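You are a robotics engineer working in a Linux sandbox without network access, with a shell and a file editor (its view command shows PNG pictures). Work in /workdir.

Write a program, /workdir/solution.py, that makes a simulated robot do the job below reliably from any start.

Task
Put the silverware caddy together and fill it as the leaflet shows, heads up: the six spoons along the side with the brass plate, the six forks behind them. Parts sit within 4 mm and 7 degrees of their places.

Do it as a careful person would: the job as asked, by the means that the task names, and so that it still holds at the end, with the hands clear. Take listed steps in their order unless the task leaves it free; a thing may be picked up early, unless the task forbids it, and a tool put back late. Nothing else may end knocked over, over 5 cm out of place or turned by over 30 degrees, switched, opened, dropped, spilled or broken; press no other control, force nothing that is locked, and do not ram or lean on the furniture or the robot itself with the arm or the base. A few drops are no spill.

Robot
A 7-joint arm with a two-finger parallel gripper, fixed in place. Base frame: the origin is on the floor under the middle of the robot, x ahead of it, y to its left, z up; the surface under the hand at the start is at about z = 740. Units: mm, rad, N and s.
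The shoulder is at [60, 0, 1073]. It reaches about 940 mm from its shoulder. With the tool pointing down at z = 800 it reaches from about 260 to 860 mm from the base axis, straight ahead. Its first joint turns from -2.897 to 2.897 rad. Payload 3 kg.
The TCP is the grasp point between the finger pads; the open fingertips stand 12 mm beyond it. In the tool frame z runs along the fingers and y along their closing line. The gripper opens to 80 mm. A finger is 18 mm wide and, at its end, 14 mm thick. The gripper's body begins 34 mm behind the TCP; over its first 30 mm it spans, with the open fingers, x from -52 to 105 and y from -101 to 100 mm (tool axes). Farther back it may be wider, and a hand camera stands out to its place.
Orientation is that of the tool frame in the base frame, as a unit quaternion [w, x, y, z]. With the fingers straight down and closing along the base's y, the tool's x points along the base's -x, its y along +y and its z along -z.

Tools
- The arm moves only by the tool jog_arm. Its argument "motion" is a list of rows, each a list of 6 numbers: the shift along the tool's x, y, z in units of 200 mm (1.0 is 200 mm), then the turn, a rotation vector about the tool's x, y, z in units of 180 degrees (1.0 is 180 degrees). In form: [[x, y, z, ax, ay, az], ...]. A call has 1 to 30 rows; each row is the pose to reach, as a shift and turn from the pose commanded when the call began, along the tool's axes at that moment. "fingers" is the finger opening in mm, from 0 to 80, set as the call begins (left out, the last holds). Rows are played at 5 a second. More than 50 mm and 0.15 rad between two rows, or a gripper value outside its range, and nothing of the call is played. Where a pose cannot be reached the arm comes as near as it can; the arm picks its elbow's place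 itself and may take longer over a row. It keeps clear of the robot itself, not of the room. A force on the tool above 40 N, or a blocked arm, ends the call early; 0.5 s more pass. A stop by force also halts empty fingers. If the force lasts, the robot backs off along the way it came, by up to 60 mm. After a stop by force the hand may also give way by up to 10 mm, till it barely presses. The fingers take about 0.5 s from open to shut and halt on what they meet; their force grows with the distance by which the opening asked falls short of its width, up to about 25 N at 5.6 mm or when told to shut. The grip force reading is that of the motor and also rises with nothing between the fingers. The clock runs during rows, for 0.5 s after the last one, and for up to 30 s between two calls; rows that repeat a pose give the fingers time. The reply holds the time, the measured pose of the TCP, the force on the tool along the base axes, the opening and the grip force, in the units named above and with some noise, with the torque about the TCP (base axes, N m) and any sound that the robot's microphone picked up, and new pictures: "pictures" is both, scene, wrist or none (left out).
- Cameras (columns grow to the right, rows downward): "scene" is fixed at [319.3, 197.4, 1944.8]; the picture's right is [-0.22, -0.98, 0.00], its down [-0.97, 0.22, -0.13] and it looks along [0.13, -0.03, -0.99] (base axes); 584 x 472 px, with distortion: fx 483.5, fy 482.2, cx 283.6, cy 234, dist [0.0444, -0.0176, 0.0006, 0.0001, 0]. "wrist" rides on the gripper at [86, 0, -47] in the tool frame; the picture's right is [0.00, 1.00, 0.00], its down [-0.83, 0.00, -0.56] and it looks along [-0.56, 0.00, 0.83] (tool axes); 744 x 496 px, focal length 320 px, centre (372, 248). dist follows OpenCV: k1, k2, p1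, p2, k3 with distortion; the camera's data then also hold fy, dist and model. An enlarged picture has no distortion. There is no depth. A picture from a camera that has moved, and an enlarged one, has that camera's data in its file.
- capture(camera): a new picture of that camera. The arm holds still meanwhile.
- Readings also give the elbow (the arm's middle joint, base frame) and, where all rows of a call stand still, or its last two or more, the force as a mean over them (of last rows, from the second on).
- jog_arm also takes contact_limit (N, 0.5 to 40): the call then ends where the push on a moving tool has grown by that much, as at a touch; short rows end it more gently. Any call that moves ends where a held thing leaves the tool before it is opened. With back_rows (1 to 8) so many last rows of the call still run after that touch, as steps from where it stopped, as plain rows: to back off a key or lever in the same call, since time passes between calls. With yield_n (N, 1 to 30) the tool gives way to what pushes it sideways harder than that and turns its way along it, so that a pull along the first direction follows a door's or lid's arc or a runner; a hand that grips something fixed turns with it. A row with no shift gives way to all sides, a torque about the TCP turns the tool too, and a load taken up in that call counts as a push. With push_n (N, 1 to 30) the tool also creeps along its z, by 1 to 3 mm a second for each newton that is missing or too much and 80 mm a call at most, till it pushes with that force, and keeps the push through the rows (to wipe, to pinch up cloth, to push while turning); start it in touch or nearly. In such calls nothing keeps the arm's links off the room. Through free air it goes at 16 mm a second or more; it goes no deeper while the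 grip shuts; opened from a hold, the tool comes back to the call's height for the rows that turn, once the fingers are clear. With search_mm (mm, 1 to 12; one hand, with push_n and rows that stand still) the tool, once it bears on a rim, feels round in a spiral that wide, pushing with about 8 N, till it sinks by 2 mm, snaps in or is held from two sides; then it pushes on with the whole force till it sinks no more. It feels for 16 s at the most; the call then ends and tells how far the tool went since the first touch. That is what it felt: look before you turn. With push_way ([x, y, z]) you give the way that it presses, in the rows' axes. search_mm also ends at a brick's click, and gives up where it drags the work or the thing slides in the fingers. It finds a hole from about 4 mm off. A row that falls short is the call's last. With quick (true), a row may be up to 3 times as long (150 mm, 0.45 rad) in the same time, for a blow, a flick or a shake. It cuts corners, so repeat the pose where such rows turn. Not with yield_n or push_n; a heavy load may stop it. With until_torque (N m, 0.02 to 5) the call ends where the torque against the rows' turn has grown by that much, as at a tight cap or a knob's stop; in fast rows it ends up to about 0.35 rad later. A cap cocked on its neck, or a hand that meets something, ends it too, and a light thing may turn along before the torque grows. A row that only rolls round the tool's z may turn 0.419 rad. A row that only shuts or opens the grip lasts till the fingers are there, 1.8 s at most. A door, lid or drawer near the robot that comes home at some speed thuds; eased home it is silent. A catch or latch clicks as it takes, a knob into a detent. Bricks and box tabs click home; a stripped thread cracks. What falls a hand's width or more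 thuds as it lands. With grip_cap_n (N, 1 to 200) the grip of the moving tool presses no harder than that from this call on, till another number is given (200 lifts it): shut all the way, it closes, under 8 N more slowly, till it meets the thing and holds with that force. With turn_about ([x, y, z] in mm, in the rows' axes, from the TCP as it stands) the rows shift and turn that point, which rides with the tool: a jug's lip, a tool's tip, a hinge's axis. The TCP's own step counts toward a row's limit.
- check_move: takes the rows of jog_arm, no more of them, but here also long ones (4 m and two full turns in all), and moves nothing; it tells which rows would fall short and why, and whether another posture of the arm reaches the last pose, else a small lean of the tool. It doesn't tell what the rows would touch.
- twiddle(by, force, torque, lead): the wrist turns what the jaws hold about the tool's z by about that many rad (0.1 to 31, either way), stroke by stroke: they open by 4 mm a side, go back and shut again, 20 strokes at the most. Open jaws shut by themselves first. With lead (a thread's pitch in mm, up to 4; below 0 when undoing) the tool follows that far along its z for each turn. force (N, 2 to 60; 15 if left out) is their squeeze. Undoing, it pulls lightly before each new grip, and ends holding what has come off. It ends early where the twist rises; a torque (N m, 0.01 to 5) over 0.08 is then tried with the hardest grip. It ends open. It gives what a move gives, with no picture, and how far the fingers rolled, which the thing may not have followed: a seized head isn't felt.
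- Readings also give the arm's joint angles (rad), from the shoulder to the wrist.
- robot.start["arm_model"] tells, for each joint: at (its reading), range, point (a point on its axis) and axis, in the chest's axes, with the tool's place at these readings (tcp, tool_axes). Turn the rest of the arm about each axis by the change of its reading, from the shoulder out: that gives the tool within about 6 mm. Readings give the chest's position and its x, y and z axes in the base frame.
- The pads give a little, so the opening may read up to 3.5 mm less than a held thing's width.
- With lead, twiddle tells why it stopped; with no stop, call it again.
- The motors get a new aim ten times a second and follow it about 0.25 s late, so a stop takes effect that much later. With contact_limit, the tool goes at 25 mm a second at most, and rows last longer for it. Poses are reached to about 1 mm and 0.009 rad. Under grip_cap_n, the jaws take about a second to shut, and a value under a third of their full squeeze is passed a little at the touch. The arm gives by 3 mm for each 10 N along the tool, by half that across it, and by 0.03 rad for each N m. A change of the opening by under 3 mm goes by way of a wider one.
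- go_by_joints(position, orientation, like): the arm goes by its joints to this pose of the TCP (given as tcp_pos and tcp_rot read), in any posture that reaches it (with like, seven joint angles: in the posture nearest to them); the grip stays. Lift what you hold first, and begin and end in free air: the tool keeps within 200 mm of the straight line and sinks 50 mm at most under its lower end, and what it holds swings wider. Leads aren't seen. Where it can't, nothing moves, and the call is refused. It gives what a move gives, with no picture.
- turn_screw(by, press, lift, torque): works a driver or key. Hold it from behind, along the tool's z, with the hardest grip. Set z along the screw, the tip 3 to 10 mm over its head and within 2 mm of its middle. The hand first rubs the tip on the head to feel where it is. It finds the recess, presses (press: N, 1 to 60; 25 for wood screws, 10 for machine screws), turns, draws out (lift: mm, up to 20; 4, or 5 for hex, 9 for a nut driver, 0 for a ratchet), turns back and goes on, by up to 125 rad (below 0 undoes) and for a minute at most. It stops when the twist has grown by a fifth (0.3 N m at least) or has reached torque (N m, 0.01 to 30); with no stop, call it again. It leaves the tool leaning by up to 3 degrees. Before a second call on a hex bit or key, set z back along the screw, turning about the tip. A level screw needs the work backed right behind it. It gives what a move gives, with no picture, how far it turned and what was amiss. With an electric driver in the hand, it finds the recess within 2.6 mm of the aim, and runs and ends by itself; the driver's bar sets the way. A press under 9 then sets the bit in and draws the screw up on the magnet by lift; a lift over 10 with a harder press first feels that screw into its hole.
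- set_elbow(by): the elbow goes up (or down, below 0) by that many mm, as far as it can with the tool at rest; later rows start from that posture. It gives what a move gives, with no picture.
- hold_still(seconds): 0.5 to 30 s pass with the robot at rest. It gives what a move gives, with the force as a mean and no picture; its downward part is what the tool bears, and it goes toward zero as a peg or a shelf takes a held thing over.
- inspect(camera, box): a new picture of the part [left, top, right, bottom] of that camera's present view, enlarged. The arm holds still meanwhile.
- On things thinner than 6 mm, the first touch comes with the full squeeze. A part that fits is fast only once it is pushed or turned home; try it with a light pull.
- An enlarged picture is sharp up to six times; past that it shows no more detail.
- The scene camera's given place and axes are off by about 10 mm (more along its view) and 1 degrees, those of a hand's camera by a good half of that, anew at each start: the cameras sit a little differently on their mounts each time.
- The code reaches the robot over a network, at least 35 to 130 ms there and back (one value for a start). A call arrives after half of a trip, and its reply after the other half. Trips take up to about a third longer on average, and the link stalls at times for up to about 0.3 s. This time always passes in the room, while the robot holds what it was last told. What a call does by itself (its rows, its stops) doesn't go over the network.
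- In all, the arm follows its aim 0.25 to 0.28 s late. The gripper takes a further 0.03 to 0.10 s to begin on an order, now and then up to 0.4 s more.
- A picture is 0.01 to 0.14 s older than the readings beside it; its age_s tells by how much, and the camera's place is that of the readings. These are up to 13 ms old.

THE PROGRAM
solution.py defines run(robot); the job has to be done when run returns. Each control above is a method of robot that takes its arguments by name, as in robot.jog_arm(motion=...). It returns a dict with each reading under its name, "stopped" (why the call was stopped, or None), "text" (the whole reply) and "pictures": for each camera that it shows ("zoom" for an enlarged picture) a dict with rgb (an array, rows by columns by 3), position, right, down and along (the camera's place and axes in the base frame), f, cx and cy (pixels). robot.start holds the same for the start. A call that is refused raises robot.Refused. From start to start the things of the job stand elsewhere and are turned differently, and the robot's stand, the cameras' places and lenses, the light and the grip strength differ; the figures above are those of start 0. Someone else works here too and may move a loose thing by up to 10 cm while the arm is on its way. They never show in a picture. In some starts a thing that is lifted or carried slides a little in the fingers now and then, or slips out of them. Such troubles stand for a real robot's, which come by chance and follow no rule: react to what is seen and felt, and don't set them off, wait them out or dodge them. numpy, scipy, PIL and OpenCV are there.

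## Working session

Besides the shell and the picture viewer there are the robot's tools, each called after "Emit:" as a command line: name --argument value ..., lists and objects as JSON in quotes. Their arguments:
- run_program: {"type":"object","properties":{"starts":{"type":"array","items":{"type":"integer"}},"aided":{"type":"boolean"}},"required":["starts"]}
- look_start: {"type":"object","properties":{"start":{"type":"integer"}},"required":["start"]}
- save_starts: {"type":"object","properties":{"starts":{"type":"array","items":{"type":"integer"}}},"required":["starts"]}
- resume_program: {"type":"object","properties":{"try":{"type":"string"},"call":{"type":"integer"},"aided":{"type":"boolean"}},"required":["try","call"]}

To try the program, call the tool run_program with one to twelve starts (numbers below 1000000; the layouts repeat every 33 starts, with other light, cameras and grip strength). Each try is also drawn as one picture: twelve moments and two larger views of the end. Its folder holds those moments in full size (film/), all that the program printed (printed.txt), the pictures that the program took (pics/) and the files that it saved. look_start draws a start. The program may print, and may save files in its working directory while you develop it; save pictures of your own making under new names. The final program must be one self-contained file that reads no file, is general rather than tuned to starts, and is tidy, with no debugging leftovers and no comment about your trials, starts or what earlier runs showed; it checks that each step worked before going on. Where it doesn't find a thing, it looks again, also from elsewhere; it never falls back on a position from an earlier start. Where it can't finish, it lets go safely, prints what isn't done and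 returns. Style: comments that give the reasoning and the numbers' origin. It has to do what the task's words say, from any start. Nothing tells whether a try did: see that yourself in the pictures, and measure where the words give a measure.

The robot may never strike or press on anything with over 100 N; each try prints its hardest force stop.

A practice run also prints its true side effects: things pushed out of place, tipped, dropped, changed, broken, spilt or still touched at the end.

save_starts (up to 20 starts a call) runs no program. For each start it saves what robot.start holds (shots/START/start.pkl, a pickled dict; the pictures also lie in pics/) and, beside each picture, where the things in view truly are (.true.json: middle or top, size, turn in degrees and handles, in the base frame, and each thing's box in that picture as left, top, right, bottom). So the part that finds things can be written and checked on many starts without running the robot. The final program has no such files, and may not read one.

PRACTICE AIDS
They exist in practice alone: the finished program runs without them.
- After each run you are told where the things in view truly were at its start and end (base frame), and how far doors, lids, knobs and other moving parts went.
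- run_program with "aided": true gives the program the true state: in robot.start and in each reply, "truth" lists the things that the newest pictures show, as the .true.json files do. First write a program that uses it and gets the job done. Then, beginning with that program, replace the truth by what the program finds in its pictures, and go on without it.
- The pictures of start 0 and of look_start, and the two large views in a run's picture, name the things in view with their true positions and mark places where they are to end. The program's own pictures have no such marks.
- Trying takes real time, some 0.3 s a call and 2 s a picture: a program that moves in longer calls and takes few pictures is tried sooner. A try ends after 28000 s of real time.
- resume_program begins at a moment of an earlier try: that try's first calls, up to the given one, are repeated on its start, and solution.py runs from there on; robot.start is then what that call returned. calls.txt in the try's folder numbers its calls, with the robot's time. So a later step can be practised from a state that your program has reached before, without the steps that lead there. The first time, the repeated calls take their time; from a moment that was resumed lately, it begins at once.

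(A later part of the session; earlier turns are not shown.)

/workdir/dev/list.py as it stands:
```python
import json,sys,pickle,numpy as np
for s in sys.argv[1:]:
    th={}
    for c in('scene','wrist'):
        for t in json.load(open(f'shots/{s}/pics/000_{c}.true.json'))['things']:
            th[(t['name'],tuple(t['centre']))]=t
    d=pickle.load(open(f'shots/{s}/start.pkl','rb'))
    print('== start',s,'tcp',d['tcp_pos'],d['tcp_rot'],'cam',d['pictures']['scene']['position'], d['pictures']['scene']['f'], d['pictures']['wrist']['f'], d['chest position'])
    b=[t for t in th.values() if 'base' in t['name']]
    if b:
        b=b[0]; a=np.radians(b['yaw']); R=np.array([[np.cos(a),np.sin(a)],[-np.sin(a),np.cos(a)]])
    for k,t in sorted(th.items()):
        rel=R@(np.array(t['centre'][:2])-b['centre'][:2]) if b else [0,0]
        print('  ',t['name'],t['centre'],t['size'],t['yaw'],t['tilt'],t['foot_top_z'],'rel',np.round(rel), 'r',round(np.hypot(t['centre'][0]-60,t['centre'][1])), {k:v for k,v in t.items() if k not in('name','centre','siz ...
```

View /workdir/dev/m.png

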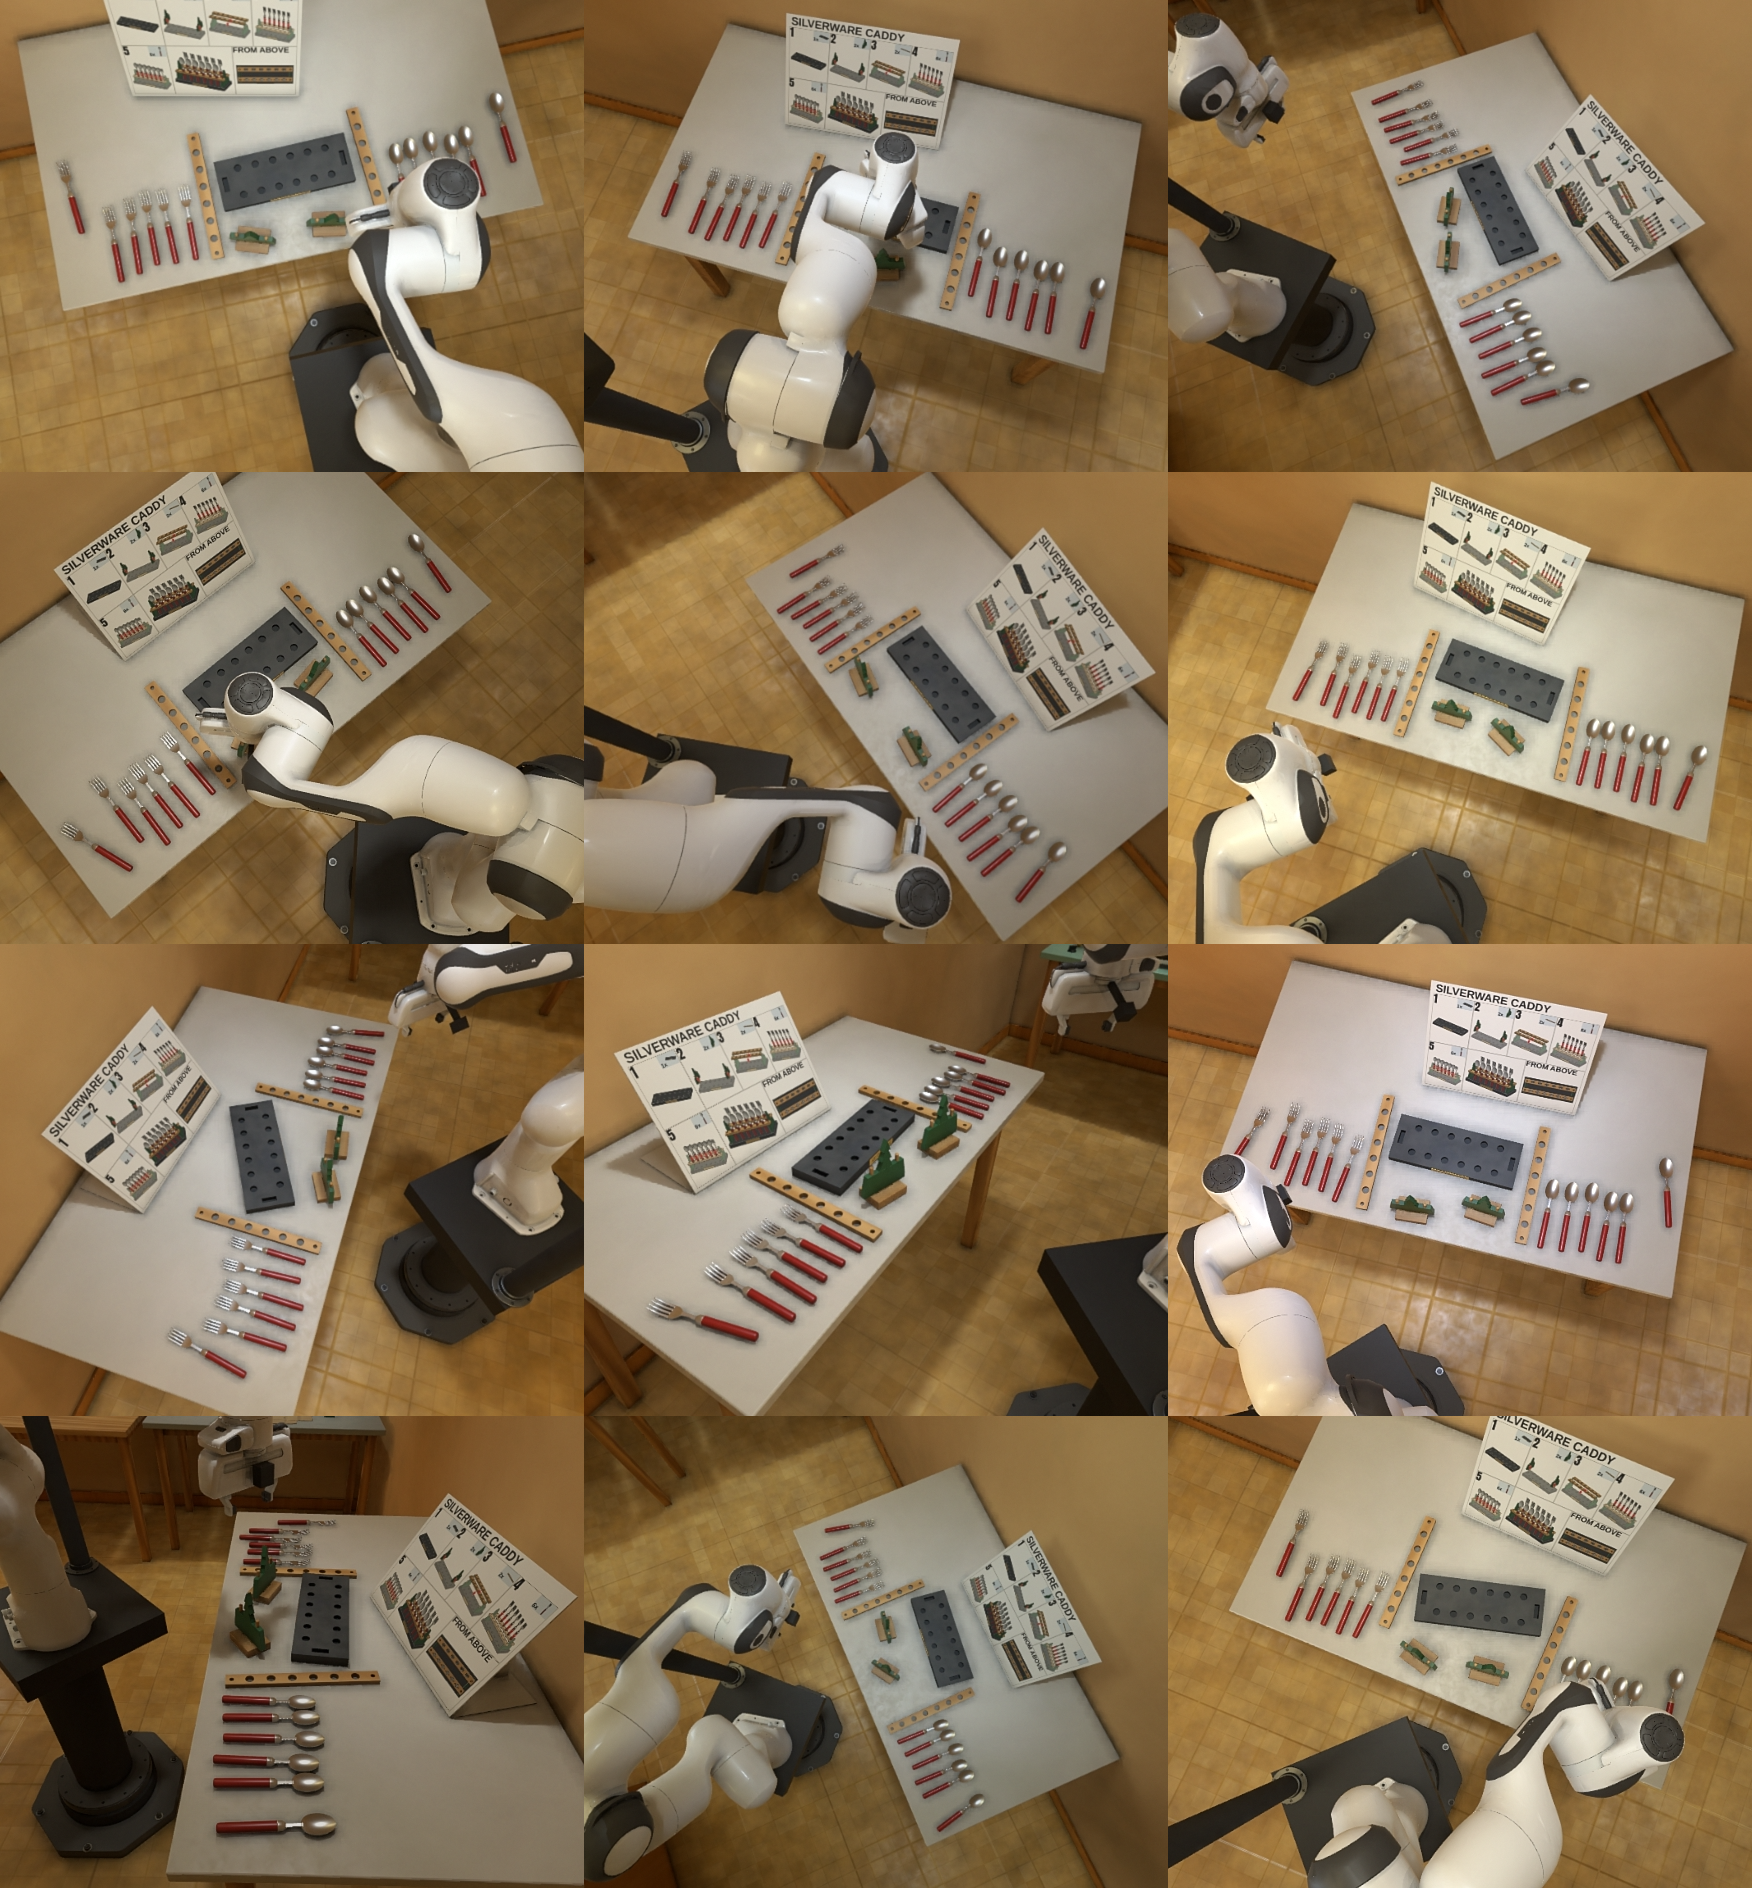

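```bash
cd /workdir && python3 dev/list.py 6 7 8 9 10 11 | cut -c1-140; cat > solution.py <<'E'
import numpy as np, pickle
from scipy.spatial.transform import Rotation as Rot
def pose(r):
    w,x,y,z=r['tcp_rot']; return np.array(r['tcp_pos'],float), Rot.from_quat([x,y,z,w]).as_matrix()
def down(yaw,pitch=0):
    # yaw: direction in which camera looks; pitch>0: fingers lean toward that direction
    R0=np.array([[-1,0,0],[0,1,0],[0,0,-1.]])
    return Rot.from_euler('z',yaw,degrees=True).as_matrix()@Rot.from_euler('y',-pitch,degrees=True).as_matrix()@R0
class A:
    def __init__(s,robot): s.r=robot; s.last=robot.start; s.log=[]
    def go(s,p,R,**kw):
        p0,R0=pose(s.last); d=R0.T@(np.array(p)-p0); rv=Rot.from_matrix(R0.T@R).as_rotvec()
        n=int(max(np.linalg.norm(d)/40,np.linalg.norm(rv)/0.12))+1
        rows=[list(d*k/n/200)+list(rv*k/n/np.pi) for k in range(1,n+1)]
        rows+= [rows[-1]]
        s.last=s.r.jog_arm(motion=rows,**kw); print(s.last['text']); print('want',p); s.log.append(s.last); return s.last
def run(robot):
    a=A(robot)
    print([m for m in dir(robot) if not m.startswith('_')])
    a.go([640,150,1000],down(0,15),pictures='both')
    r=robot.inspect(camera='wrist',box=[150,150,600,450]); print(r['text'], r.keys()); a.log.append(r)
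    a.go([700,150,920],down(0,25),pictures='wrist')
    a.go([600,130,1000],down(0,-34),pictures='wrist')
    a.go([600,130,900],down(0,-34),pictures='wrist')
    a.go([450,130,1000],down(0,0),pictures='wrist')
    a.go([420,130,950],down(0,0),pictures='wrist')
    a.go([540,-240,950],down(0,-34),pictures='wrist')
    a.go([540,470,950],down(0,-34),pictures='wrist')
    pickle.dump(a.log,open('log.pkl','wb'))
E
```

```text
== start 6 tcp [400.5, 87.2, 1018.9] [0.0, 0.0, 1.0, 0.0] cam [-187.9  737.1 1737.2] 429.2 320.4 [-0.0, -0.1, 1073.0]
   bistro fork [14.0, 751.0, 747.0] [24.0, 15.0, 190.0] -43.0 90 [740.0, 755.0] rel [-450.  110.] r 752 
   bistro fork [18.0, 836.0, 747.0] [24.0, 15.0, 190.0] -54.0 90 [740.0, 755.0] rel [-469.  193.] r 837 
   bistro fork [46.0, 711.0, 747.0] [24.0, 15.0, 190.0] -47.0 90 [740.0, 755.0] rel [-408.   81.] r 711 
   bistro fork [72.0, 678.0, 747.0] [24.0, 15.0, 190.0] -45.0 90 [740.0, 755.0] rel [-374.   56.] r 678 
   bistro fork [124.0, 659.0, 747.0] [24.0, 15.0, 190.0] -41.0 90 [740.0, 755.0] rel [-319.   52.] r 662 
   bistro fork [162.0, 624.0, 747.0] [24.0, 15.0, 190.0] -45.0 90 [740.0, 755.0] rel [-273.   29.] r 632 
   bistro spoon [518.0, 235.0, 747.0] [35.0, 15.0, 185.0] -47.0 90 [740.0, 755.0] rel [ 177. -247.] r 515 
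   bistro spoon [552.0, 209.0, 747.0] [35.0, 15.0, 185.0] -43.0 90 [740.0, 755.0] rel [ 217. -262.] r 535 
   bistro spoon [591.0, 178.0, 747.0] [35.0, 15.0, 185.0] -45.0 90 [740.0, 755.0] rel [ 263. -281.] r 560 
   bistro spoon [618.0, 135.0, 747.0] [35.0, 15.0, 185.0] -47.0 90 [740.0, 755.0] rel [ 301. -315.] r 574 
   bistro spoon [652.0, 109.0, 747.0] [35.0, 15.0, 185.0] -43.0 90 [740.0, 755.0] rel [ 340. -331.] r 602 
   caddy rail [223.0, 622.0, 746.0] [320.0, 30.0, 12.0] 45.0 0 [740.0, 752.0] rel [-213.   44.] r 643 
   caddy rail [521.0, 316.0, 746.0] [320.0, 30.0, 12.0] 44.0 0 [740.0, 752.0] rel [ 157. -168.] r 559 
   pine tree end [248.0, 413.0, 813.0] [112.0, 12.0, 136.0] -19.0 0 [745.0, 881.0] rel [-132. -150.] r 454 
   pine tree end [346.0, 324.0, 813.0] [112.0, 12.0, 136.0] -36.0 0 [745.0, 881.0] rel [ -13. -209.] r 432 
   slate caddy base [416.0, 521.0, 753.0] [330.0, 124.0, 26.0] -16.0 0 [740.0, 766.0] rel [0. 0.] r 631 
== start 7 tcp [476.5, 48.0, 1024.4] [0.0, 0.0, 1.0, 0.0] cam [-393.   668.8 1455.5] 507.6 320.4 [-0.1, -0.1, 1073.0]
   bistro fork [114.0, 822.0, 747.0] [24.0, 15.0, 190.0] -29.0 90 [740.0, 755.0] rel [-527.  -50.] r 824 
   bistro fork [156.0, 751.0, 747.0] [24.0, 15.0, 190.0] -43.0 90 [740.0, 755.0] rel [-448.  -73.] r 757 
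   bistro fork [187.0, 711.0, 747.0] [24.0, 15.0, 190.0] -47.0 90 [740.0, 755.0] rel [-398.  -81.] r 722 
   bistro fork [226.0, 689.0, 747.0] [24.0, 15.0, 190.0] -45.0 90 [740.0, 755.0] rel [-354.  -70.] r 709 
   bistro fork [251.0, 655.0, 747.0] [24.0, 15.0, 190.0] -43.0 90 [740.0, 755.0] rel [-313.  -78.] r 682 
   bistro fork [282.0, 616.0, 747.0] [24.0, 15.0, 190.0] -47.0 90 [740.0, 755.0] rel [-263.  -86.] r 655 
   bistro spoon [659.0, 235.0, 747.0] [35.0, 15.0, 185.0] -47.0 90 [740.0, 755.0] rel [ 272. -107.] r 643 
   bistro spoon [694.0, 209.0, 747.0] [35.0, 15.0, 185.0] -43.0 90 [740.0, 755.0] rel [ 316. -102.] r 668 
   bistro spoon [733.0, 178.0, 747.0] [35.0, 15.0, 185.0] -45.0 90 [740.0, 755.0] rel [365. -98.] r 696 
   bistro spoon [759.0, 135.0, 747.0] [35.0, 15.0, 185.0] -47.0 90 [740.0, 755.0] rel [ 414. -112.] r 712 
   bistro spoon [793.0, 109.0, 747.0] [35.0, 15.0, 185.0] -43.0 90 [740.0, 755.0] rel [ 456. -108.] r 741 
   caddy rail [358.0, 624.0, 746.0] [320.0, 30.0, 12.0] 44.0 0 [740.0, 752.0] rel [-213.  -28.] r 692 
   caddy rail [668.0, 333.0, 746.0] [320.0, 30.0, 12.0] 44.0 0 [740.0, 752.0] rel [212. -29.] r 693 
   pine tree end [363.0, 477.0, 813.0] [112.0, 12.0, 136.0] -60.0 0 [745.0, 881.0] rel [-109. -132.] r 565 
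   pine tree end [501.0, 316.0, 813.0] [112.0, 12.0, 136.0] -58.0 0 [745.0, 881.0] rel [ 101. -156.] r 543 
   slate caddy base [533.0, 499.0, 753.0] [330.0, 124.0, 26.0] -43.0 0 [740.0, 766.0] rel [0. 0.] r 688 
== start 8 tcp [91.2, 496.1, 1035.3] [0.0, 0.0, 1.0, 0.0] cam [ 250.3   66.8 2253. ] 615.0 320.4 [0.1, -0.1, 1073.0]
   bistro fork [91.0, 813.0, 747.0] [24.0, 15.0, 190.0] -58.0 90 [740.0, 755.0] rel [-537. -103.] r 814 
   bistro fork [177.0, 770.0, 747.0] [24.0, 15.0, 190.0] -46.0 90 [740.0, 755.0] rel [-446.  -71.] r 779 
   bistro fork [187.0, 711.0, 747.0] [24.0, 15.0, 190.0] -47.0 90 [740.0, 755.0] rel [-397. -105.] r 722 
   bistro fork [226.0, 689.0, 747.0] [24.0, 15.0, 190.0] -45.0 90 [740.0, 755.0] rel [-354.  -92.] r 709 
   bistro fork [251.0, 655.0, 747.0] [24.0, 15.0, 190.0] -43.0 90 [740.0, 755.0] rel [-312.  -97.] r 682 
   bistro fork [275.0, 607.0, 747.0] [24.0, 15.0, 190.0] -50.0 90 [740.0, 755.0] rel [-261. -113.] r 644 
   bistro spoon [651.0, 238.0, 747.0] [35.0, 15.0, 185.0] -46.0 90 [740.0, 755.0] rel [266. -99.] r 637 
   bistro spoon [690.0, 205.0, 747.0] [35.0, 15.0, 185.0] -44.0 90 [740.0, 755.0] rel [316. -94.] r 663 
   bistro spoon [733.0, 178.0, 747.0] [35.0, 15.0, 185.0] -45.0 90 [740.0, 755.0] rel [366. -82.] r 696 
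   bistro spoon [759.0, 135.0, 747.0] [35.0, 15.0, 185.0] -47.0 90 [740.0, 755.0] rel [415. -93.] r 712 
   bistro spoon [793.0, 109.0, 747.0] [35.0, 15.0, 185.0] -43.0 90 [740.0, 755.0] rel [457. -87.] r 741 
   caddy rail [361.0, 611.0, 746.0] [320.0, 30.0, 12.0] 48.0 0 [740.0, 752.0] rel [-204.  -49.] r 681 
   caddy rail [664.0, 322.0, 746.0] [320.0, 30.0, 12.0] 45.0 0 [740.0, 752.0] rel [214. -32.] r 684 
   pine tree end [363.0, 421.0, 813.0] [112.0, 12.0, 136.0] -40.0 0 [745.0, 881.0] rel [ -66. -179.] r 519 
   pine tree end [514.0, 328.0, 813.0] [112.0, 12.0, 136.0] -51.0 0 [745.0, 881.0] rel [ 106. -135.] r 560 
   slate caddy base [538.0, 498.0, 753.0] [330.0, 124.0, 26.0] -46.0 0 [740.0, 766.0] rel [0. 0.] r 690 
== start 9 tcp [347.8, 338.2, 1049.7] [-0.001, 0.0, 1.0, 0.0] cam [1008.6 -239.4 1429.2] 461.9 320.4 [0.0, -0.0, 1073.1]
   bistro fork [50.0, 715.0, 747.0] [24.0, 15.0, 190.0] -43.0 90 [740.0, 755.0] rel [-426. -158.] r 715 
   bistro fork [65.0, 824.0, 747.0] [24.0, 15.0, 190.0] -40.0 90 [740.0, 755.0] rel [-501.  -78.] r 824 
   bistro fork [66.0, 662.0, 747.0] [24.0, 15.0, 190.0] -47.0 90 [740.0, 755.0] rel [-374. -179.] r 662 
   bistro fork [120.0, 654.0, 747.0] [24.0, 15.0, 190.0] -45.0 90 [740.0, 755.0] rel [-334. -142.] r 657 
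   bistro fork [147.0, 623.0, 747.0] [24.0, 15.0, 190.0] -44.0 90 [740.0, 755.0] rel [-293. -141.] r 629 
   bistro fork [179.0, 579.0, 747.0] [24.0, 15.0, 190.0] -43.0 90 [740.0, 755.0] rel [-239. -144.] r 591 
   bistro spoon [553.0, 199.0, 747.0] [35.0, 15.0, 185.0] -47.0 90 [740.0, 755.0] rel [292. -92.] r 532 
   bistro spoon [587.0, 174.0, 747.0] [35.0, 15.0, 185.0] -43.0 90 [740.0, 755.0] rel [333. -82.] r 555 
   bistro spoon [627.0, 143.0, 747.0] [35.0, 15.0, 185.0] -45.0 90 [740.0, 755.0] rel [382. -70.] r 585 
   bistro spoon [653.0, 100.0, 747.0] [35.0, 15.0, 185.0] -47.0 90 [740.0, 755.0] rel [432. -77.] r 601 
   bistro spoon [687.0, 74.0, 747.0] [35.0, 15.0, 185.0] -43.0 90 [740.0, 755.0] rel [473. -67.] r 631 
   caddy rail [258.0, 586.0, 746.0] [320.0, 30.0, 12.0] 45.0 0 [740.0, 752.0] rel [-194.  -78.] r 619 
   caddy rail [556.0, 293.0, 746.0] [320.0, 30.0, 12.0] 49.0 0 [740.0, 752.0] rel [221. -31.] r 576 
   pine tree end [267.0, 453.0, 813.0] [112.0, 12.0, 136.0] -69.0 0 [745.0, 881.0] rel [ -85. -155.] r 498 
   pine tree end [391.0, 292.0, 813.0] [112.0, 12.0, 136.0] -10.0 0 [745.0, 881.0] rel [ 118. -160.] r 441 
   slate caddy base [441.0, 484.0, 753.0] [330.0, 124.0, 26.0] -51.0 0 [740.0, 766.0] rel [0. 0.] r 616 
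== start 10 tcp [17.9, 375.6, 1044.6] [0.0, 0.0, 1.0, 0.0] cam [ 315.1  239.  1946.4] 348.6 320.4 [-0.1, 0.1, 1072.9]
   bistro fork [2.0, 842.0, 747.0] [24.0, 15.0, 190.0] -57.0 90 [740.0, 755.0] rel [-501. -202.] r 844 
   bistro fork [14.0, 751.0, 747.0] [24.0, 15.0, 190.0] -43.0 90 [740.0, 755.0] rel [-422. -247.] r 752 
   bistro fork [46.0, 711.0, 747.0] [24.0, 15.0, 190.0] -47.0 90 [740.0, 755.0] rel [-370. -246.] r 711 
   bistro fork [84.0, 689.0, 747.0] [24.0, 15.0, 190.0] -45.0 90 [740.0, 755.0] rel [-330. -228.] r 689 
   bistro fork [110.0, 655.0, 747.0] [24.0, 15.0, 190.0] -43.0 90 [740.0, 755.0] rel [-287. -228.] r 657 
   bistro fork [133.0, 614.0, 747.0] [24.0, 15.0, 190.0] -47.0 90 [740.0, 755.0] rel [-241. -234.] r 618 
   bistro spoon [518.0, 235.0, 747.0] [35.0, 15.0, 185.0] -47.0 90 [740.0, 755.0] rel [ 294. -155.] r 515 
   bistro spoon [552.0, 209.0, 747.0] [35.0, 15.0, 185.0] -43.0 90 [740.0, 755.0] rel [ 335. -144.] r 535 
   bistro spoon [591.0, 178.0, 747.0] [35.0, 15.0, 185.0] -45.0 90 [740.0, 755.0] rel [ 383. -131.] r 560 
   bistro spoon [618.0, 135.0, 747.0] [35.0, 15.0, 185.0] -47.0 90 [740.0, 755.0] rel [ 434. -135.] r 574 
   bistro spoon [652.0, 109.0, 747.0] [35.0, 15.0, 185.0] -43.0 90 [740.0, 755.0] rel [ 475. -124.] r 602 
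   caddy rail [222.0, 622.0, 746.0] [320.0, 30.0, 12.0] 46.0 0 [740.0, 752.0] rel [-193. -159.] r 643 
   caddy rail [519.0, 313.0, 746.0] [320.0, 30.0, 12.0] 46.0 0 [740.0, 752.0] rel [ 232. -107.] r 556 
   pine tree end [271.0, 523.0, 813.0] [112.0, 12.0, 136.0] -54.0 0 [745.0, 881.0] rel [ -85. -179.] r 564 
   pine tree end [325.0, 381.0, 813.0] [112.0, 12.0, 136.0] -12.0 0 [745.0, 881.0] rel [  61. -221.] r 464 
   slate caddy base [465.0, 563.0, 753.0] [330.0, 124.0, 26.0] -53.0 0 [740.0, 766.0] rel [0. 0.] r 694 
== start 11 tcp [533.0, 41.8, 986.2] [0.0, 0.0, 1.0, 0.0] cam [ 256.2  196.9 1947.2] 460.6 320.4 [-0.0, 0.0, 1073.1]
   bistro fork [37.0, 631.0, 747.0] [24.0, 15.0, 190.0] -43.0 90 [740.0, 755.0] rel [469.  14.] r 631 
   bistro fork [56.0, 752.0, 747.0] [24.0, 15.0, 190.0] -42.0 90 [740.0, 755.0] rel [ 513. -100.] r 752 
   bistro fork [87.0, 611.0, 747.0] [24.0, 15.0, 190.0] -44.0 90 [740.0, 755.0] rel [415.   7.] r 612 
   bistro fork [119.0, 583.0, 747.0] [24.0, 15.0, 190.0] -45.0 90 [740.0, 755.0] rel [374.  15.] r 586 
   bistro fork [145.0, 549.0, 747.0] [24.0, 15.0, 190.0] -43.0 90 [740.0, 755.0] rel [334.  31.] r 556 
   bistro fork [186.0, 520.0, 747.0] [24.0, 15.0, 190.0] -47.0 90 [740.0, 755.0] rel [284.  36.] r 535 
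   bistro spoon [553.0, 129.0, 747.0] [35.0, 15.0, 185.0] -46.0 90 [740.0, 755.0] rel [-229.  191.] r 510 
   bistro spoon [587.0, 103.0, 747.0] [35.0, 15.0, 185.0] -43.0 90 [740.0, 755.0] rel [-272.  197.] r 537 
   bistro spoon [627.0, 72.0, 747.0] [35.0, 15.0, 185.0] -45.0 90 [740.0, 755.0] rel [-322.  203.] r 572 
   bistro spoon [653.0, 29.0, 747.0] [35.0, 15.0, 185.0] -46.0 90 [740.0, 755.0] rel [-366.  228.] r 594 
   bistro spoon [687.0, 3.0, 747.0] [35.0, 15.0, 185.0] -43.0 90 [740.0, 755.0] rel [-408.  233.] r 627 
   caddy rail [310.0, 567.0, 746.0] [320.0, 30.0, 12.0] 45.0 0 [740.0, 752.0] rel [200. -67.] r 620 
   caddy rail [570.0, 224.0, 746.0] [320.0, 30.0, 12.0] 43.0 0 [740.0, 752.0] rel [-196.  100.] r 557 
   pine tree end [252.0, 344.0, 813.0] [112.0, 12.0, 136.0] -59.0 0 [745.0, 881.0] rel [139. 155.] r 394 
   pine tree end [399.0, 244.0, 813.0] [112.0, 12.0, 136.0] -38.0 0 [745.0, 881.0] rel [-38. 168.] r 418 
   slate caddy base [450.0, 409.0, 753.0] [330.0, 124.0, 26.0] 150.0 0 [740.0, 766.0] rel [0. 0.] r 565 
```

Emit:
run_program --starts '[0]' --aided true

```text
start 0: the program ran to its end; ended at 18 s after 9 calls; force stops 0; side effects: none; picture: runs/003_start0/film.png
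truly, at the start (base frame, mm): slate caddy base middle [610.0, 129.0, 753.0], turned -89.0 degrees; pine tree end middle [462.0, 239.0, 813.0], turned -109.0 degrees; pine tree end middle [461.0, 51.0, 813.0], turned -100.0 degrees; caddy rail middle [597.0, 332.0, 746.0], turned 0.0 degrees; caddy rail middle [576.0, -80.0, 746.0], turned 2.0 degrees; bistro fork middle [540.0, 383.0, 747.0], turned -91.0 degrees; bistro fork middle [541.0, 435.0, 747.0], turned -89.0 degrees; bistro fork middle [547.0, 478.0, 747.0], turned -90.0 degrees; bistro fork middle [535.0, 520.0, 747.0], turned -92.0 degrees; bistro fork middle [526.0, 569.0, 747.0], turned -89.0 degrees; bistro fork middle [662.0, 651.0, 747.0], turned -84.0 degrees; bistro spoon middle [532.0, -151.0, 747.0], turned -92.0 degrees; bistro spoon middle [538.0, -193.0, 747.0], turned -89.0 degrees; bistro spoon middle [544.0, -242.0, 747.0], turned -90.0 degrees; bistro spoon middle [526.0, -291.0, 747.0], turned -90.0 degrees; bistro spoon middle [538.0, -334.0, 747.0], turned -89.0 degrees
truly, at the end (base frame, mm): slate caddy base middle [610.0, 129.0, 753.0], turned -89.0 degrees; pine tree end middle [462.0, 239.0, 813.0], turned -109.0 degrees; pine tree end middle [461.0, 51.0, 813.0], turned -100.0 degrees; caddy rail middle [597.0, 332.0, 746.0], turned 0.0 degrees; caddy rail middle [576.0, -80.0, 746.0], turned 2.0 degrees; bistro fork middle [540.0, 383.0, 747.0], turned -91.0 degrees; bistro fork middle [541.0, 435.0, 747.0], turned -89.0 degrees; bistro fork middle [547.0, 478.0, 747.0], turned -90.0 degrees; bistro fork middle [535.0, 520.0, 747.0], turned -92.0 degrees; bistro fork middle [526.0, 569.0, 747.0], turned -89.0 degrees; bistro fork middle [662.0, 651.0, 747.0], turned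 -84.0 degrees; bistro spoon middle [532.0, -151.0, 747.0], turned -92.0 degrees; bistro spoon middle [538.0, -193.0, 747.0], turned -89.0 degrees; bistro spoon middle [544.0, -242.0, 747.0], turned -90.0 degrees; bistro spoon middle [526.0, -291.0, 747.0], turned -90.0 degrees; bistro spoon middle [538.0, -334.0, 747.0], turned -89.0 degrees
0.0
joint angles: [-0.033, 0.468, 0.276, 1.585, 0.016, 1.679, 0.246]
elbow: [271.8, 13.2, 1320.2]
joints allow a turn about the tool's z of: [1.92, -4.538]
chest position: [-0.1, 0.1, 1073.2]
chest axes: [[1.0, 0.0, 0.0], [0.0, 1.0, 0.0001], [0.0, -0.0001, 1.0]]
want [600, 130, 1000]
time: 8.0
tcp_pos: [600.7, 131.5, 900.9]
tcp_rot: [-0.291, -0.001, 0.957, 0.0]
contact_force: [0.0, -0.5, 1.0]
torque: [-0.01, -0.01, 0.0]
width: 80.3
grip_force: 0.1
joint angles: [-0.016, 0.593, 0.255, 1.655, -0.009, 1.485, 0.241]
elbow: [305.1, 16.1, 1290.2]
joints allow a turn about the tool's z of: [1.92, -4.538]
chest position: [-0.1, 0.1, 1073.2]
chest axes: [[1.0, 0.0, 0.0], [0.0, 1.0, 0.0], [0.0, 0.0, 1.0]]
want [600, 130, 900]
time: 9.8
tcp_pos: [449.8, 130.6, 998.1]
tcp_rot: [-0.003, 0.002, 1.0, 0.001]
contact_force: [0.7, 0.0, -0.1]
torque: [0.02, -0.04, -0.02]
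width: 80.3
grip_force: 0.1
joint angles: [0.012, -0.325, 0.312, 2.606, 0.134, 0.855, 0.223]
elbow: [34.5, 24.9, 1398.2]
joints allow a turn about the tool's z of: [2.443, -4.014]
chest position: [-0.2, 0.1, 1073.2]
chest axes: [[1.0, 0.0, 0.0], [0.0, 1.0, 0.0], [0.0, 0.0, 1.0]]
want [450, 130, 1000]
time: 11.0
tcp_pos: [420.3, 128.5, 950.1]
tcp_rot: [0.001, 0.003, 1.0, 0.0]
contact_force: [0.2, -0.6, 0.7]
torque: [-0.01, 0.0, 0.01]
width: 80.3
grip_force: 0.0
joint angles: [0.033, -0.316, 0.33, 2.747, 0.157, 0.7, 0.234]
elbow: [35.8, 29.5, 1398.7]
joints allow a turn about the tool's z of: [2.443, -4.712]
chest position: [-0.1, 0.1, 1073.2]
chest axes: [[1.0, 0.0, 0.0], [0.0, 1.0, 0.0], [0.0, 0.0, 1.0]]
want [420, 130, 950]
time: 13.8
tcp_pos: [543.4, -238.4, 951.8]
tcp_rot: [-0.291, 0.0, 0.957, -0.002]
contact_force: [1.4, -0.9, 0.1]
torque: [-0.01, -0.03, 0.01]
width: 80.3
grip_force: 0.1
joint angles: [-0.353, 0.436, -0.03, 1.751, -0.201, 1.51, -0.314]
elbow: [256.4, -72.4, 1325.0]
joints allow a turn about the tool's z of: [2.443, -3.491]
chest position: [-0.1, 0.1, 1073.2]
chest axes: [[1.0, -0.0001, 0.0], [0.0001, 1.0, 0.0], [0.0, 0.0, 1.0]]
want [540, -240, 950]
time: 18.1
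tcp_pos: [536.1, 469.7, 950.4]
tcp_rot: [-0.294, -0.002, 0.956, -0.001]
contact_force: [-0.3, 0.2, -0.1]
torque: [0.01, 0.0, 0.0]
width: 80.3
grip_force: 0.1
joint angles: [0.449, 0.866, 0.36, 1.11, 0.12, 1.653, 0.73]
elbow: [309.6, 150.9, 1218.6]
joints allow a turn about the tool's z of: [1.396, -4.712]
chest position: [-0.1, 0.2, 1073.2]
chest axes: [[1.0, 0.0002, 0.0], [-0.0002, 1.0, 0.0], [0.0, 0.0, 1.0]]
want [540, 470, 950]
```

```bash
cd /workdir && ls -R runs/003_start0 | head -60; head -60 runs/003_start0/printed.txt; cat runs/003_start0/calls.txt
```

```text
runs/003_start0:
calls.txt
film
film.png
log.pkl
pics
printed.txt
solution.py

runs/003_start0/film:
00_0s.png
01_0s.png
02_2s.png
03_2s.png
04_2s.png
05_8s.png
06_8s.png
07_14s.png
08_14s.png
09_14s.png
10_18s.png
11_18s.png

runs/003_start0/pics:
000_scene.json
000_scene.png
000_wrist.json
000_wrist.png
001_scene.json
001_scene.png
001_wrist.json
001_wrist.png
002_zoom.json
002_zoom.png
003_wrist.json
003_wrist.png
004_wrist.json
004_wrist.png
005_wrist.json
005_wrist.png
007_wrist.json
007_wrist.png
008_wrist.json
008_wrist.png
009_wrist.json
009_wrist.png
011_wrist.json
011_wrist.png
['Refused', 'start']
time: 2.4
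tcp_pos: [639.7, 149.4, 998.3]
tcp_rot: [0.129, -0.002, 0.992, -0.001]
contact_force: [0.0, 0.3, 0.0]
torque: [-0.02, 0.02, -0.01]
width: 80.3
grip_force: 0.1
joint angles: [0.051, 0.136, 0.211, 2.176, -0.171, 0.588, 0.384]
elbow: [183.2, 25.2, 1375.8]
joints allow a turn about the tool's z of: [1.745, -4.538]
chest position: [-0.1, 0.1, 1073.2]
chest axes: [[1.0, 0.0, 0.0], [0.0, 1.0, 0.0], [0.0, 0.0, 1.0]]
want [640, 150, 1000]
1.65 times; it has an f, cx and cy of its own dict_keys(['stopped', 'text', '1.65 times; it has an f, cx and cy of its own', 'truth', 'pictures'])
time: 4.0
tcp_pos: [700.2, 151.1, 920.0]
tcp_rot: [0.216, 0.001, 0.976, 0.001]
contact_force: [0.4, 0.2, -0.6]
torque: [0.01, 0.0, -0.02]
width: 80.3
grip_force: 0.1
joint angles: [0.147, 0.401, 0.061, 2.089, -0.449, 0.246, 0.614]
elbow: [257.1, 33.0, 1329.8]
joints allow a turn about the tool's z of: [2.443, -4.712]
chest position: [-0.1, 0.1, 1073.2]
chest axes: [[1.0, 0.0, 0.0], [0.0, 1.0, 0.0], [0.0, 0.0, 1.0]]
want [700, 150, 920]
time: 6.6
tcp_pos: [598.5, 129.8, 1001.6]
tcp_rot: [-0.291, -0.001, 0.957, 0.0]
contact_force: [-0.2, -0.8, -0.6]
torque: [0.03, 0.03, 0.0]
width: 80.3
grip_force: 0.0
joint angles: [-0.033, 0.468, 0.276, 1.585, 0.016, 1.679, 0.246]
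elbow: [271.8, 13.2, 1320.2]
joints allow a turn about the tool's z of: [1.92, -4.538]
chest position: [-0.1, 0.1, 1073.2]
chest axes: [[1.0, 0.0, 0.0], [0.0, 1.0, 0.0001], [0.0, -0.0001, 1.0]]
want [600, 130, 1000]
time: 8.0
tcp_pos: [600.7, 131.5, 900.9]
tcp_rot: [-0.291, -0.001, 0.957, 0.0]
contact_force: [0.0, -0.5, 1.0]
torque: [-0.01, -0.01, 0.0]
width: 80.3
grip_force: 0.1
joint angles: [-0.016, 0.593, 0.255, 1.655, -0.009, 1.485, 0.241]
elbow: [305.1, 16.1, 1290.2]
joints allow a turn about the tool's z of: [1.92, -4.538]
chest position: [-0.1, 0.1, 1073.2]
chest axes: [[1.0, 0.0, 0.0], [0.0, 1.0, 0.0], [0.0, 0.0, 1.0]]
want [600, 130, 900]
time: 9.8
tcp_pos: [449.8, 130.6, 998.1]
tcp_rot: [-0.003, 0.002, 1.0, 0.001]
contact_force: [0.7, 0.0, -0.1]
torque: [0.02, -0.04, -0.02]
width: 80.3
1 2.4 s jog_arm
2 2.5 s inspect
3 4.0 s jog_arm
4 6.6 s jog_arm
5 8.0 s jog_arm
6 9.8 s jog_arm
7 11.0 s jog_arm
8 13.8 s jog_arm
9 18.1 s jog_arm
```

View /workdir/runs/003_start0/pics/001_wrist.png

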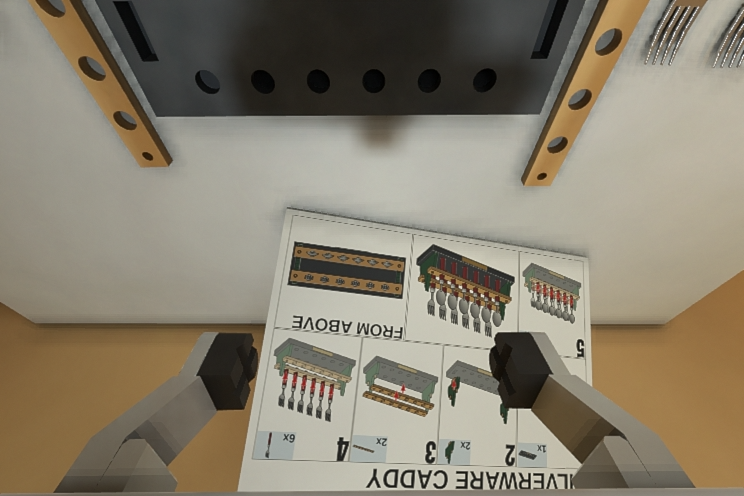

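View /workdir/runs/003_start0/pics/003_wrist.png

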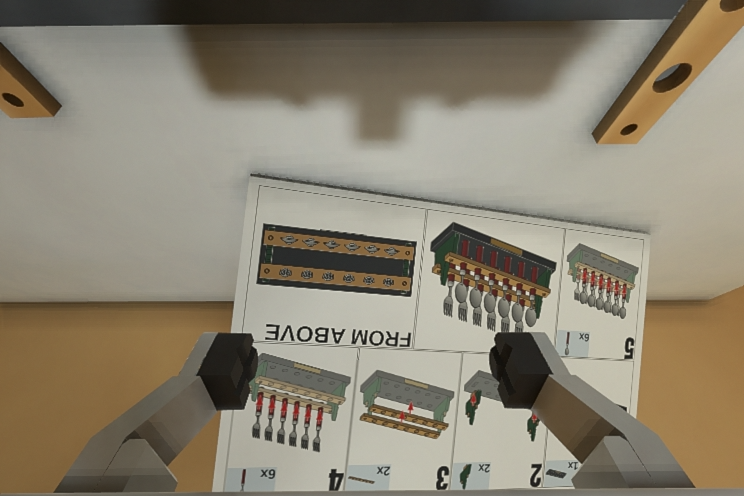

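View /workdir/runs/003_start0/pics/004_wrist.png

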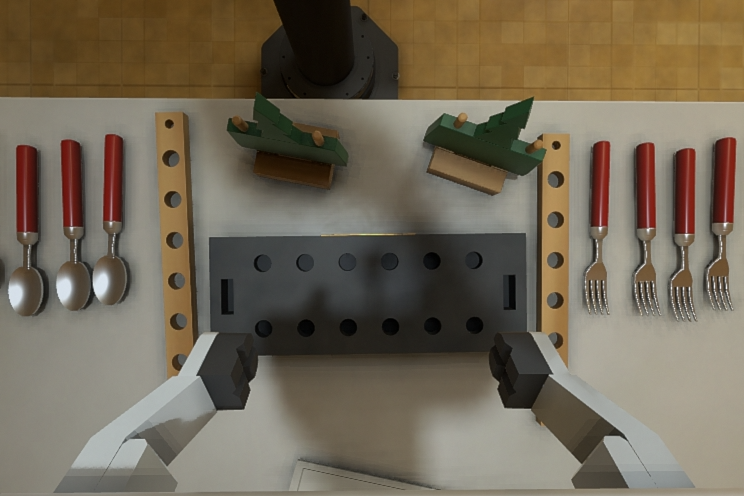

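View /workdir/runs/003_start0/pics/008_wrist.png

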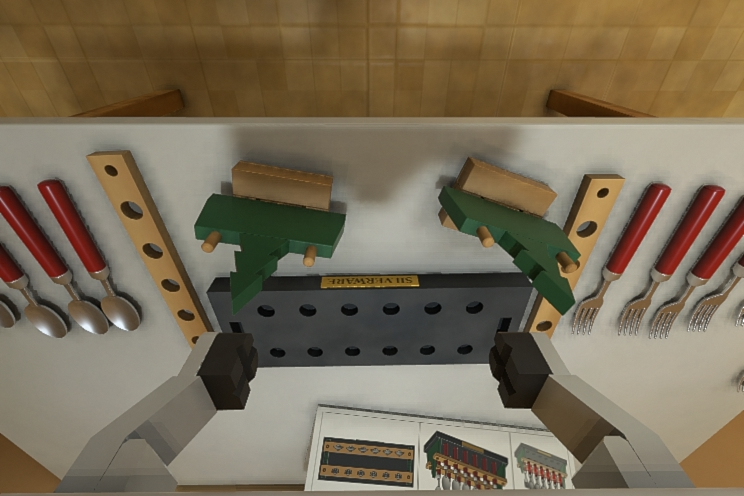

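View /workdir/runs/003_start0/film.png

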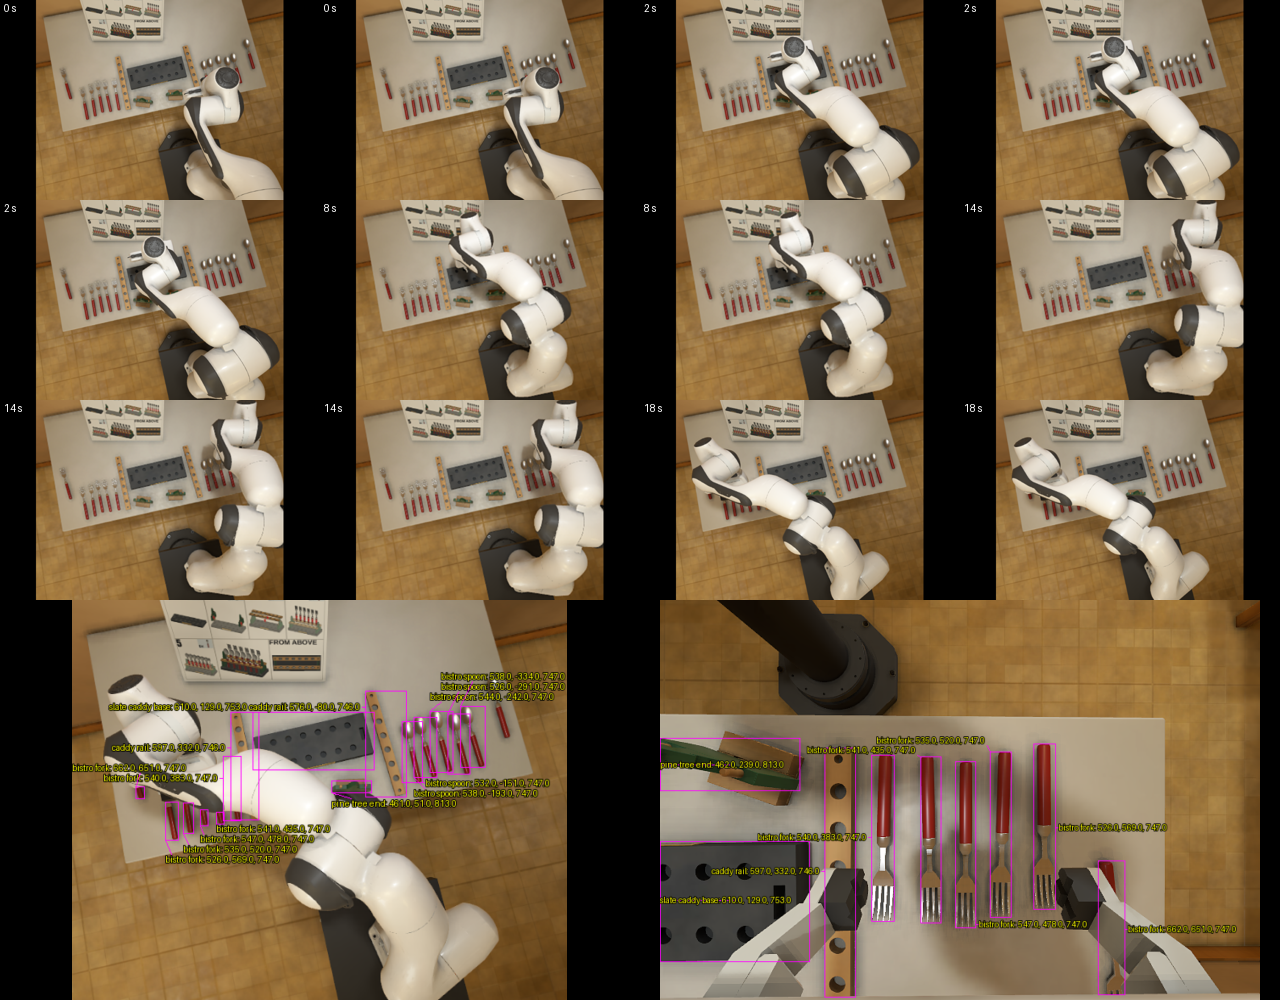

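```bash
cd /workdir && python3 - <<'E'
s=open('solution.py').read()
s=s[:s.index('def run(robot)')]+'''
def run(robot):
    a=A(robot)
    def z(cam,box):
        r=robot.inspect(camera=cam,box=box); a.log.append(r); print(r['text'])
    a.go([640,150,1000],down(0,15),pictures='wrist')
    z('wrist',[270,200,430,340]); z('wrist',[400,220,600,350]); z('wrist',[240,330,450,480])
    a.go([640,220,1000],down(0,15),pictures='wrist')
    z('wrist',[270,330,500,480])
    a.go([500,130,1000],down(0,0))
    a.go([400,55,900],down(0,30),pictures='wrist')
    a.go([370,55,850],down(0,20),pictures='wrist')
    a.go([370,55,1000],down(0,0))
    a.go([600,55,920],down(0,-60),pictures='wrist')
    a.go([600,130,960],down(0,-34),pictures='wrist')
    z('wrist',[140,200,400,400])
    a.go([540,-220,900],down(0,-34),pictures='wrist')
    a.go([540,-220,900],down(0,0))
    a.go([540,-100,800],down(-90,20),pictures='wrist')
    a.go([540,-100,1000],down(0,0))
    pickle.dump(a.log,open('log.pkl','wb'))
'''
s=s.replace("rows+= [rows[-1]]","rows+= [rows[-1]]*2")
s=s.replace("a.go([400,55,900],down(0,30),pictures='wrist')","a.go([400,55,1000],down(0,0)); a.go([400,55,920],down(0,10),pictures='wrist')").replace("a.go([370,55,850],down(0,20),pictures='wrist')","a.go([390,55,830],down(0,15),pictures='wrist')").replace("a.go([600,55,920],down(0,-60),pictures='wrist')","a.go([600,55,1000],down(0,-34));a.go([600,55,900],down(0,-60),pictures='wrist')").replace("a.go([540,-100,800],down(-90,20),pictures='wrist')","a.go([540,-130,900],down(-90,0));a.go([540,-130,800],down(-90,15),pictures='wrist');a.go([540,-130,950],down(-90,0))")
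open('solution.py','w').write(s)
E
```

```text
(no output)
```

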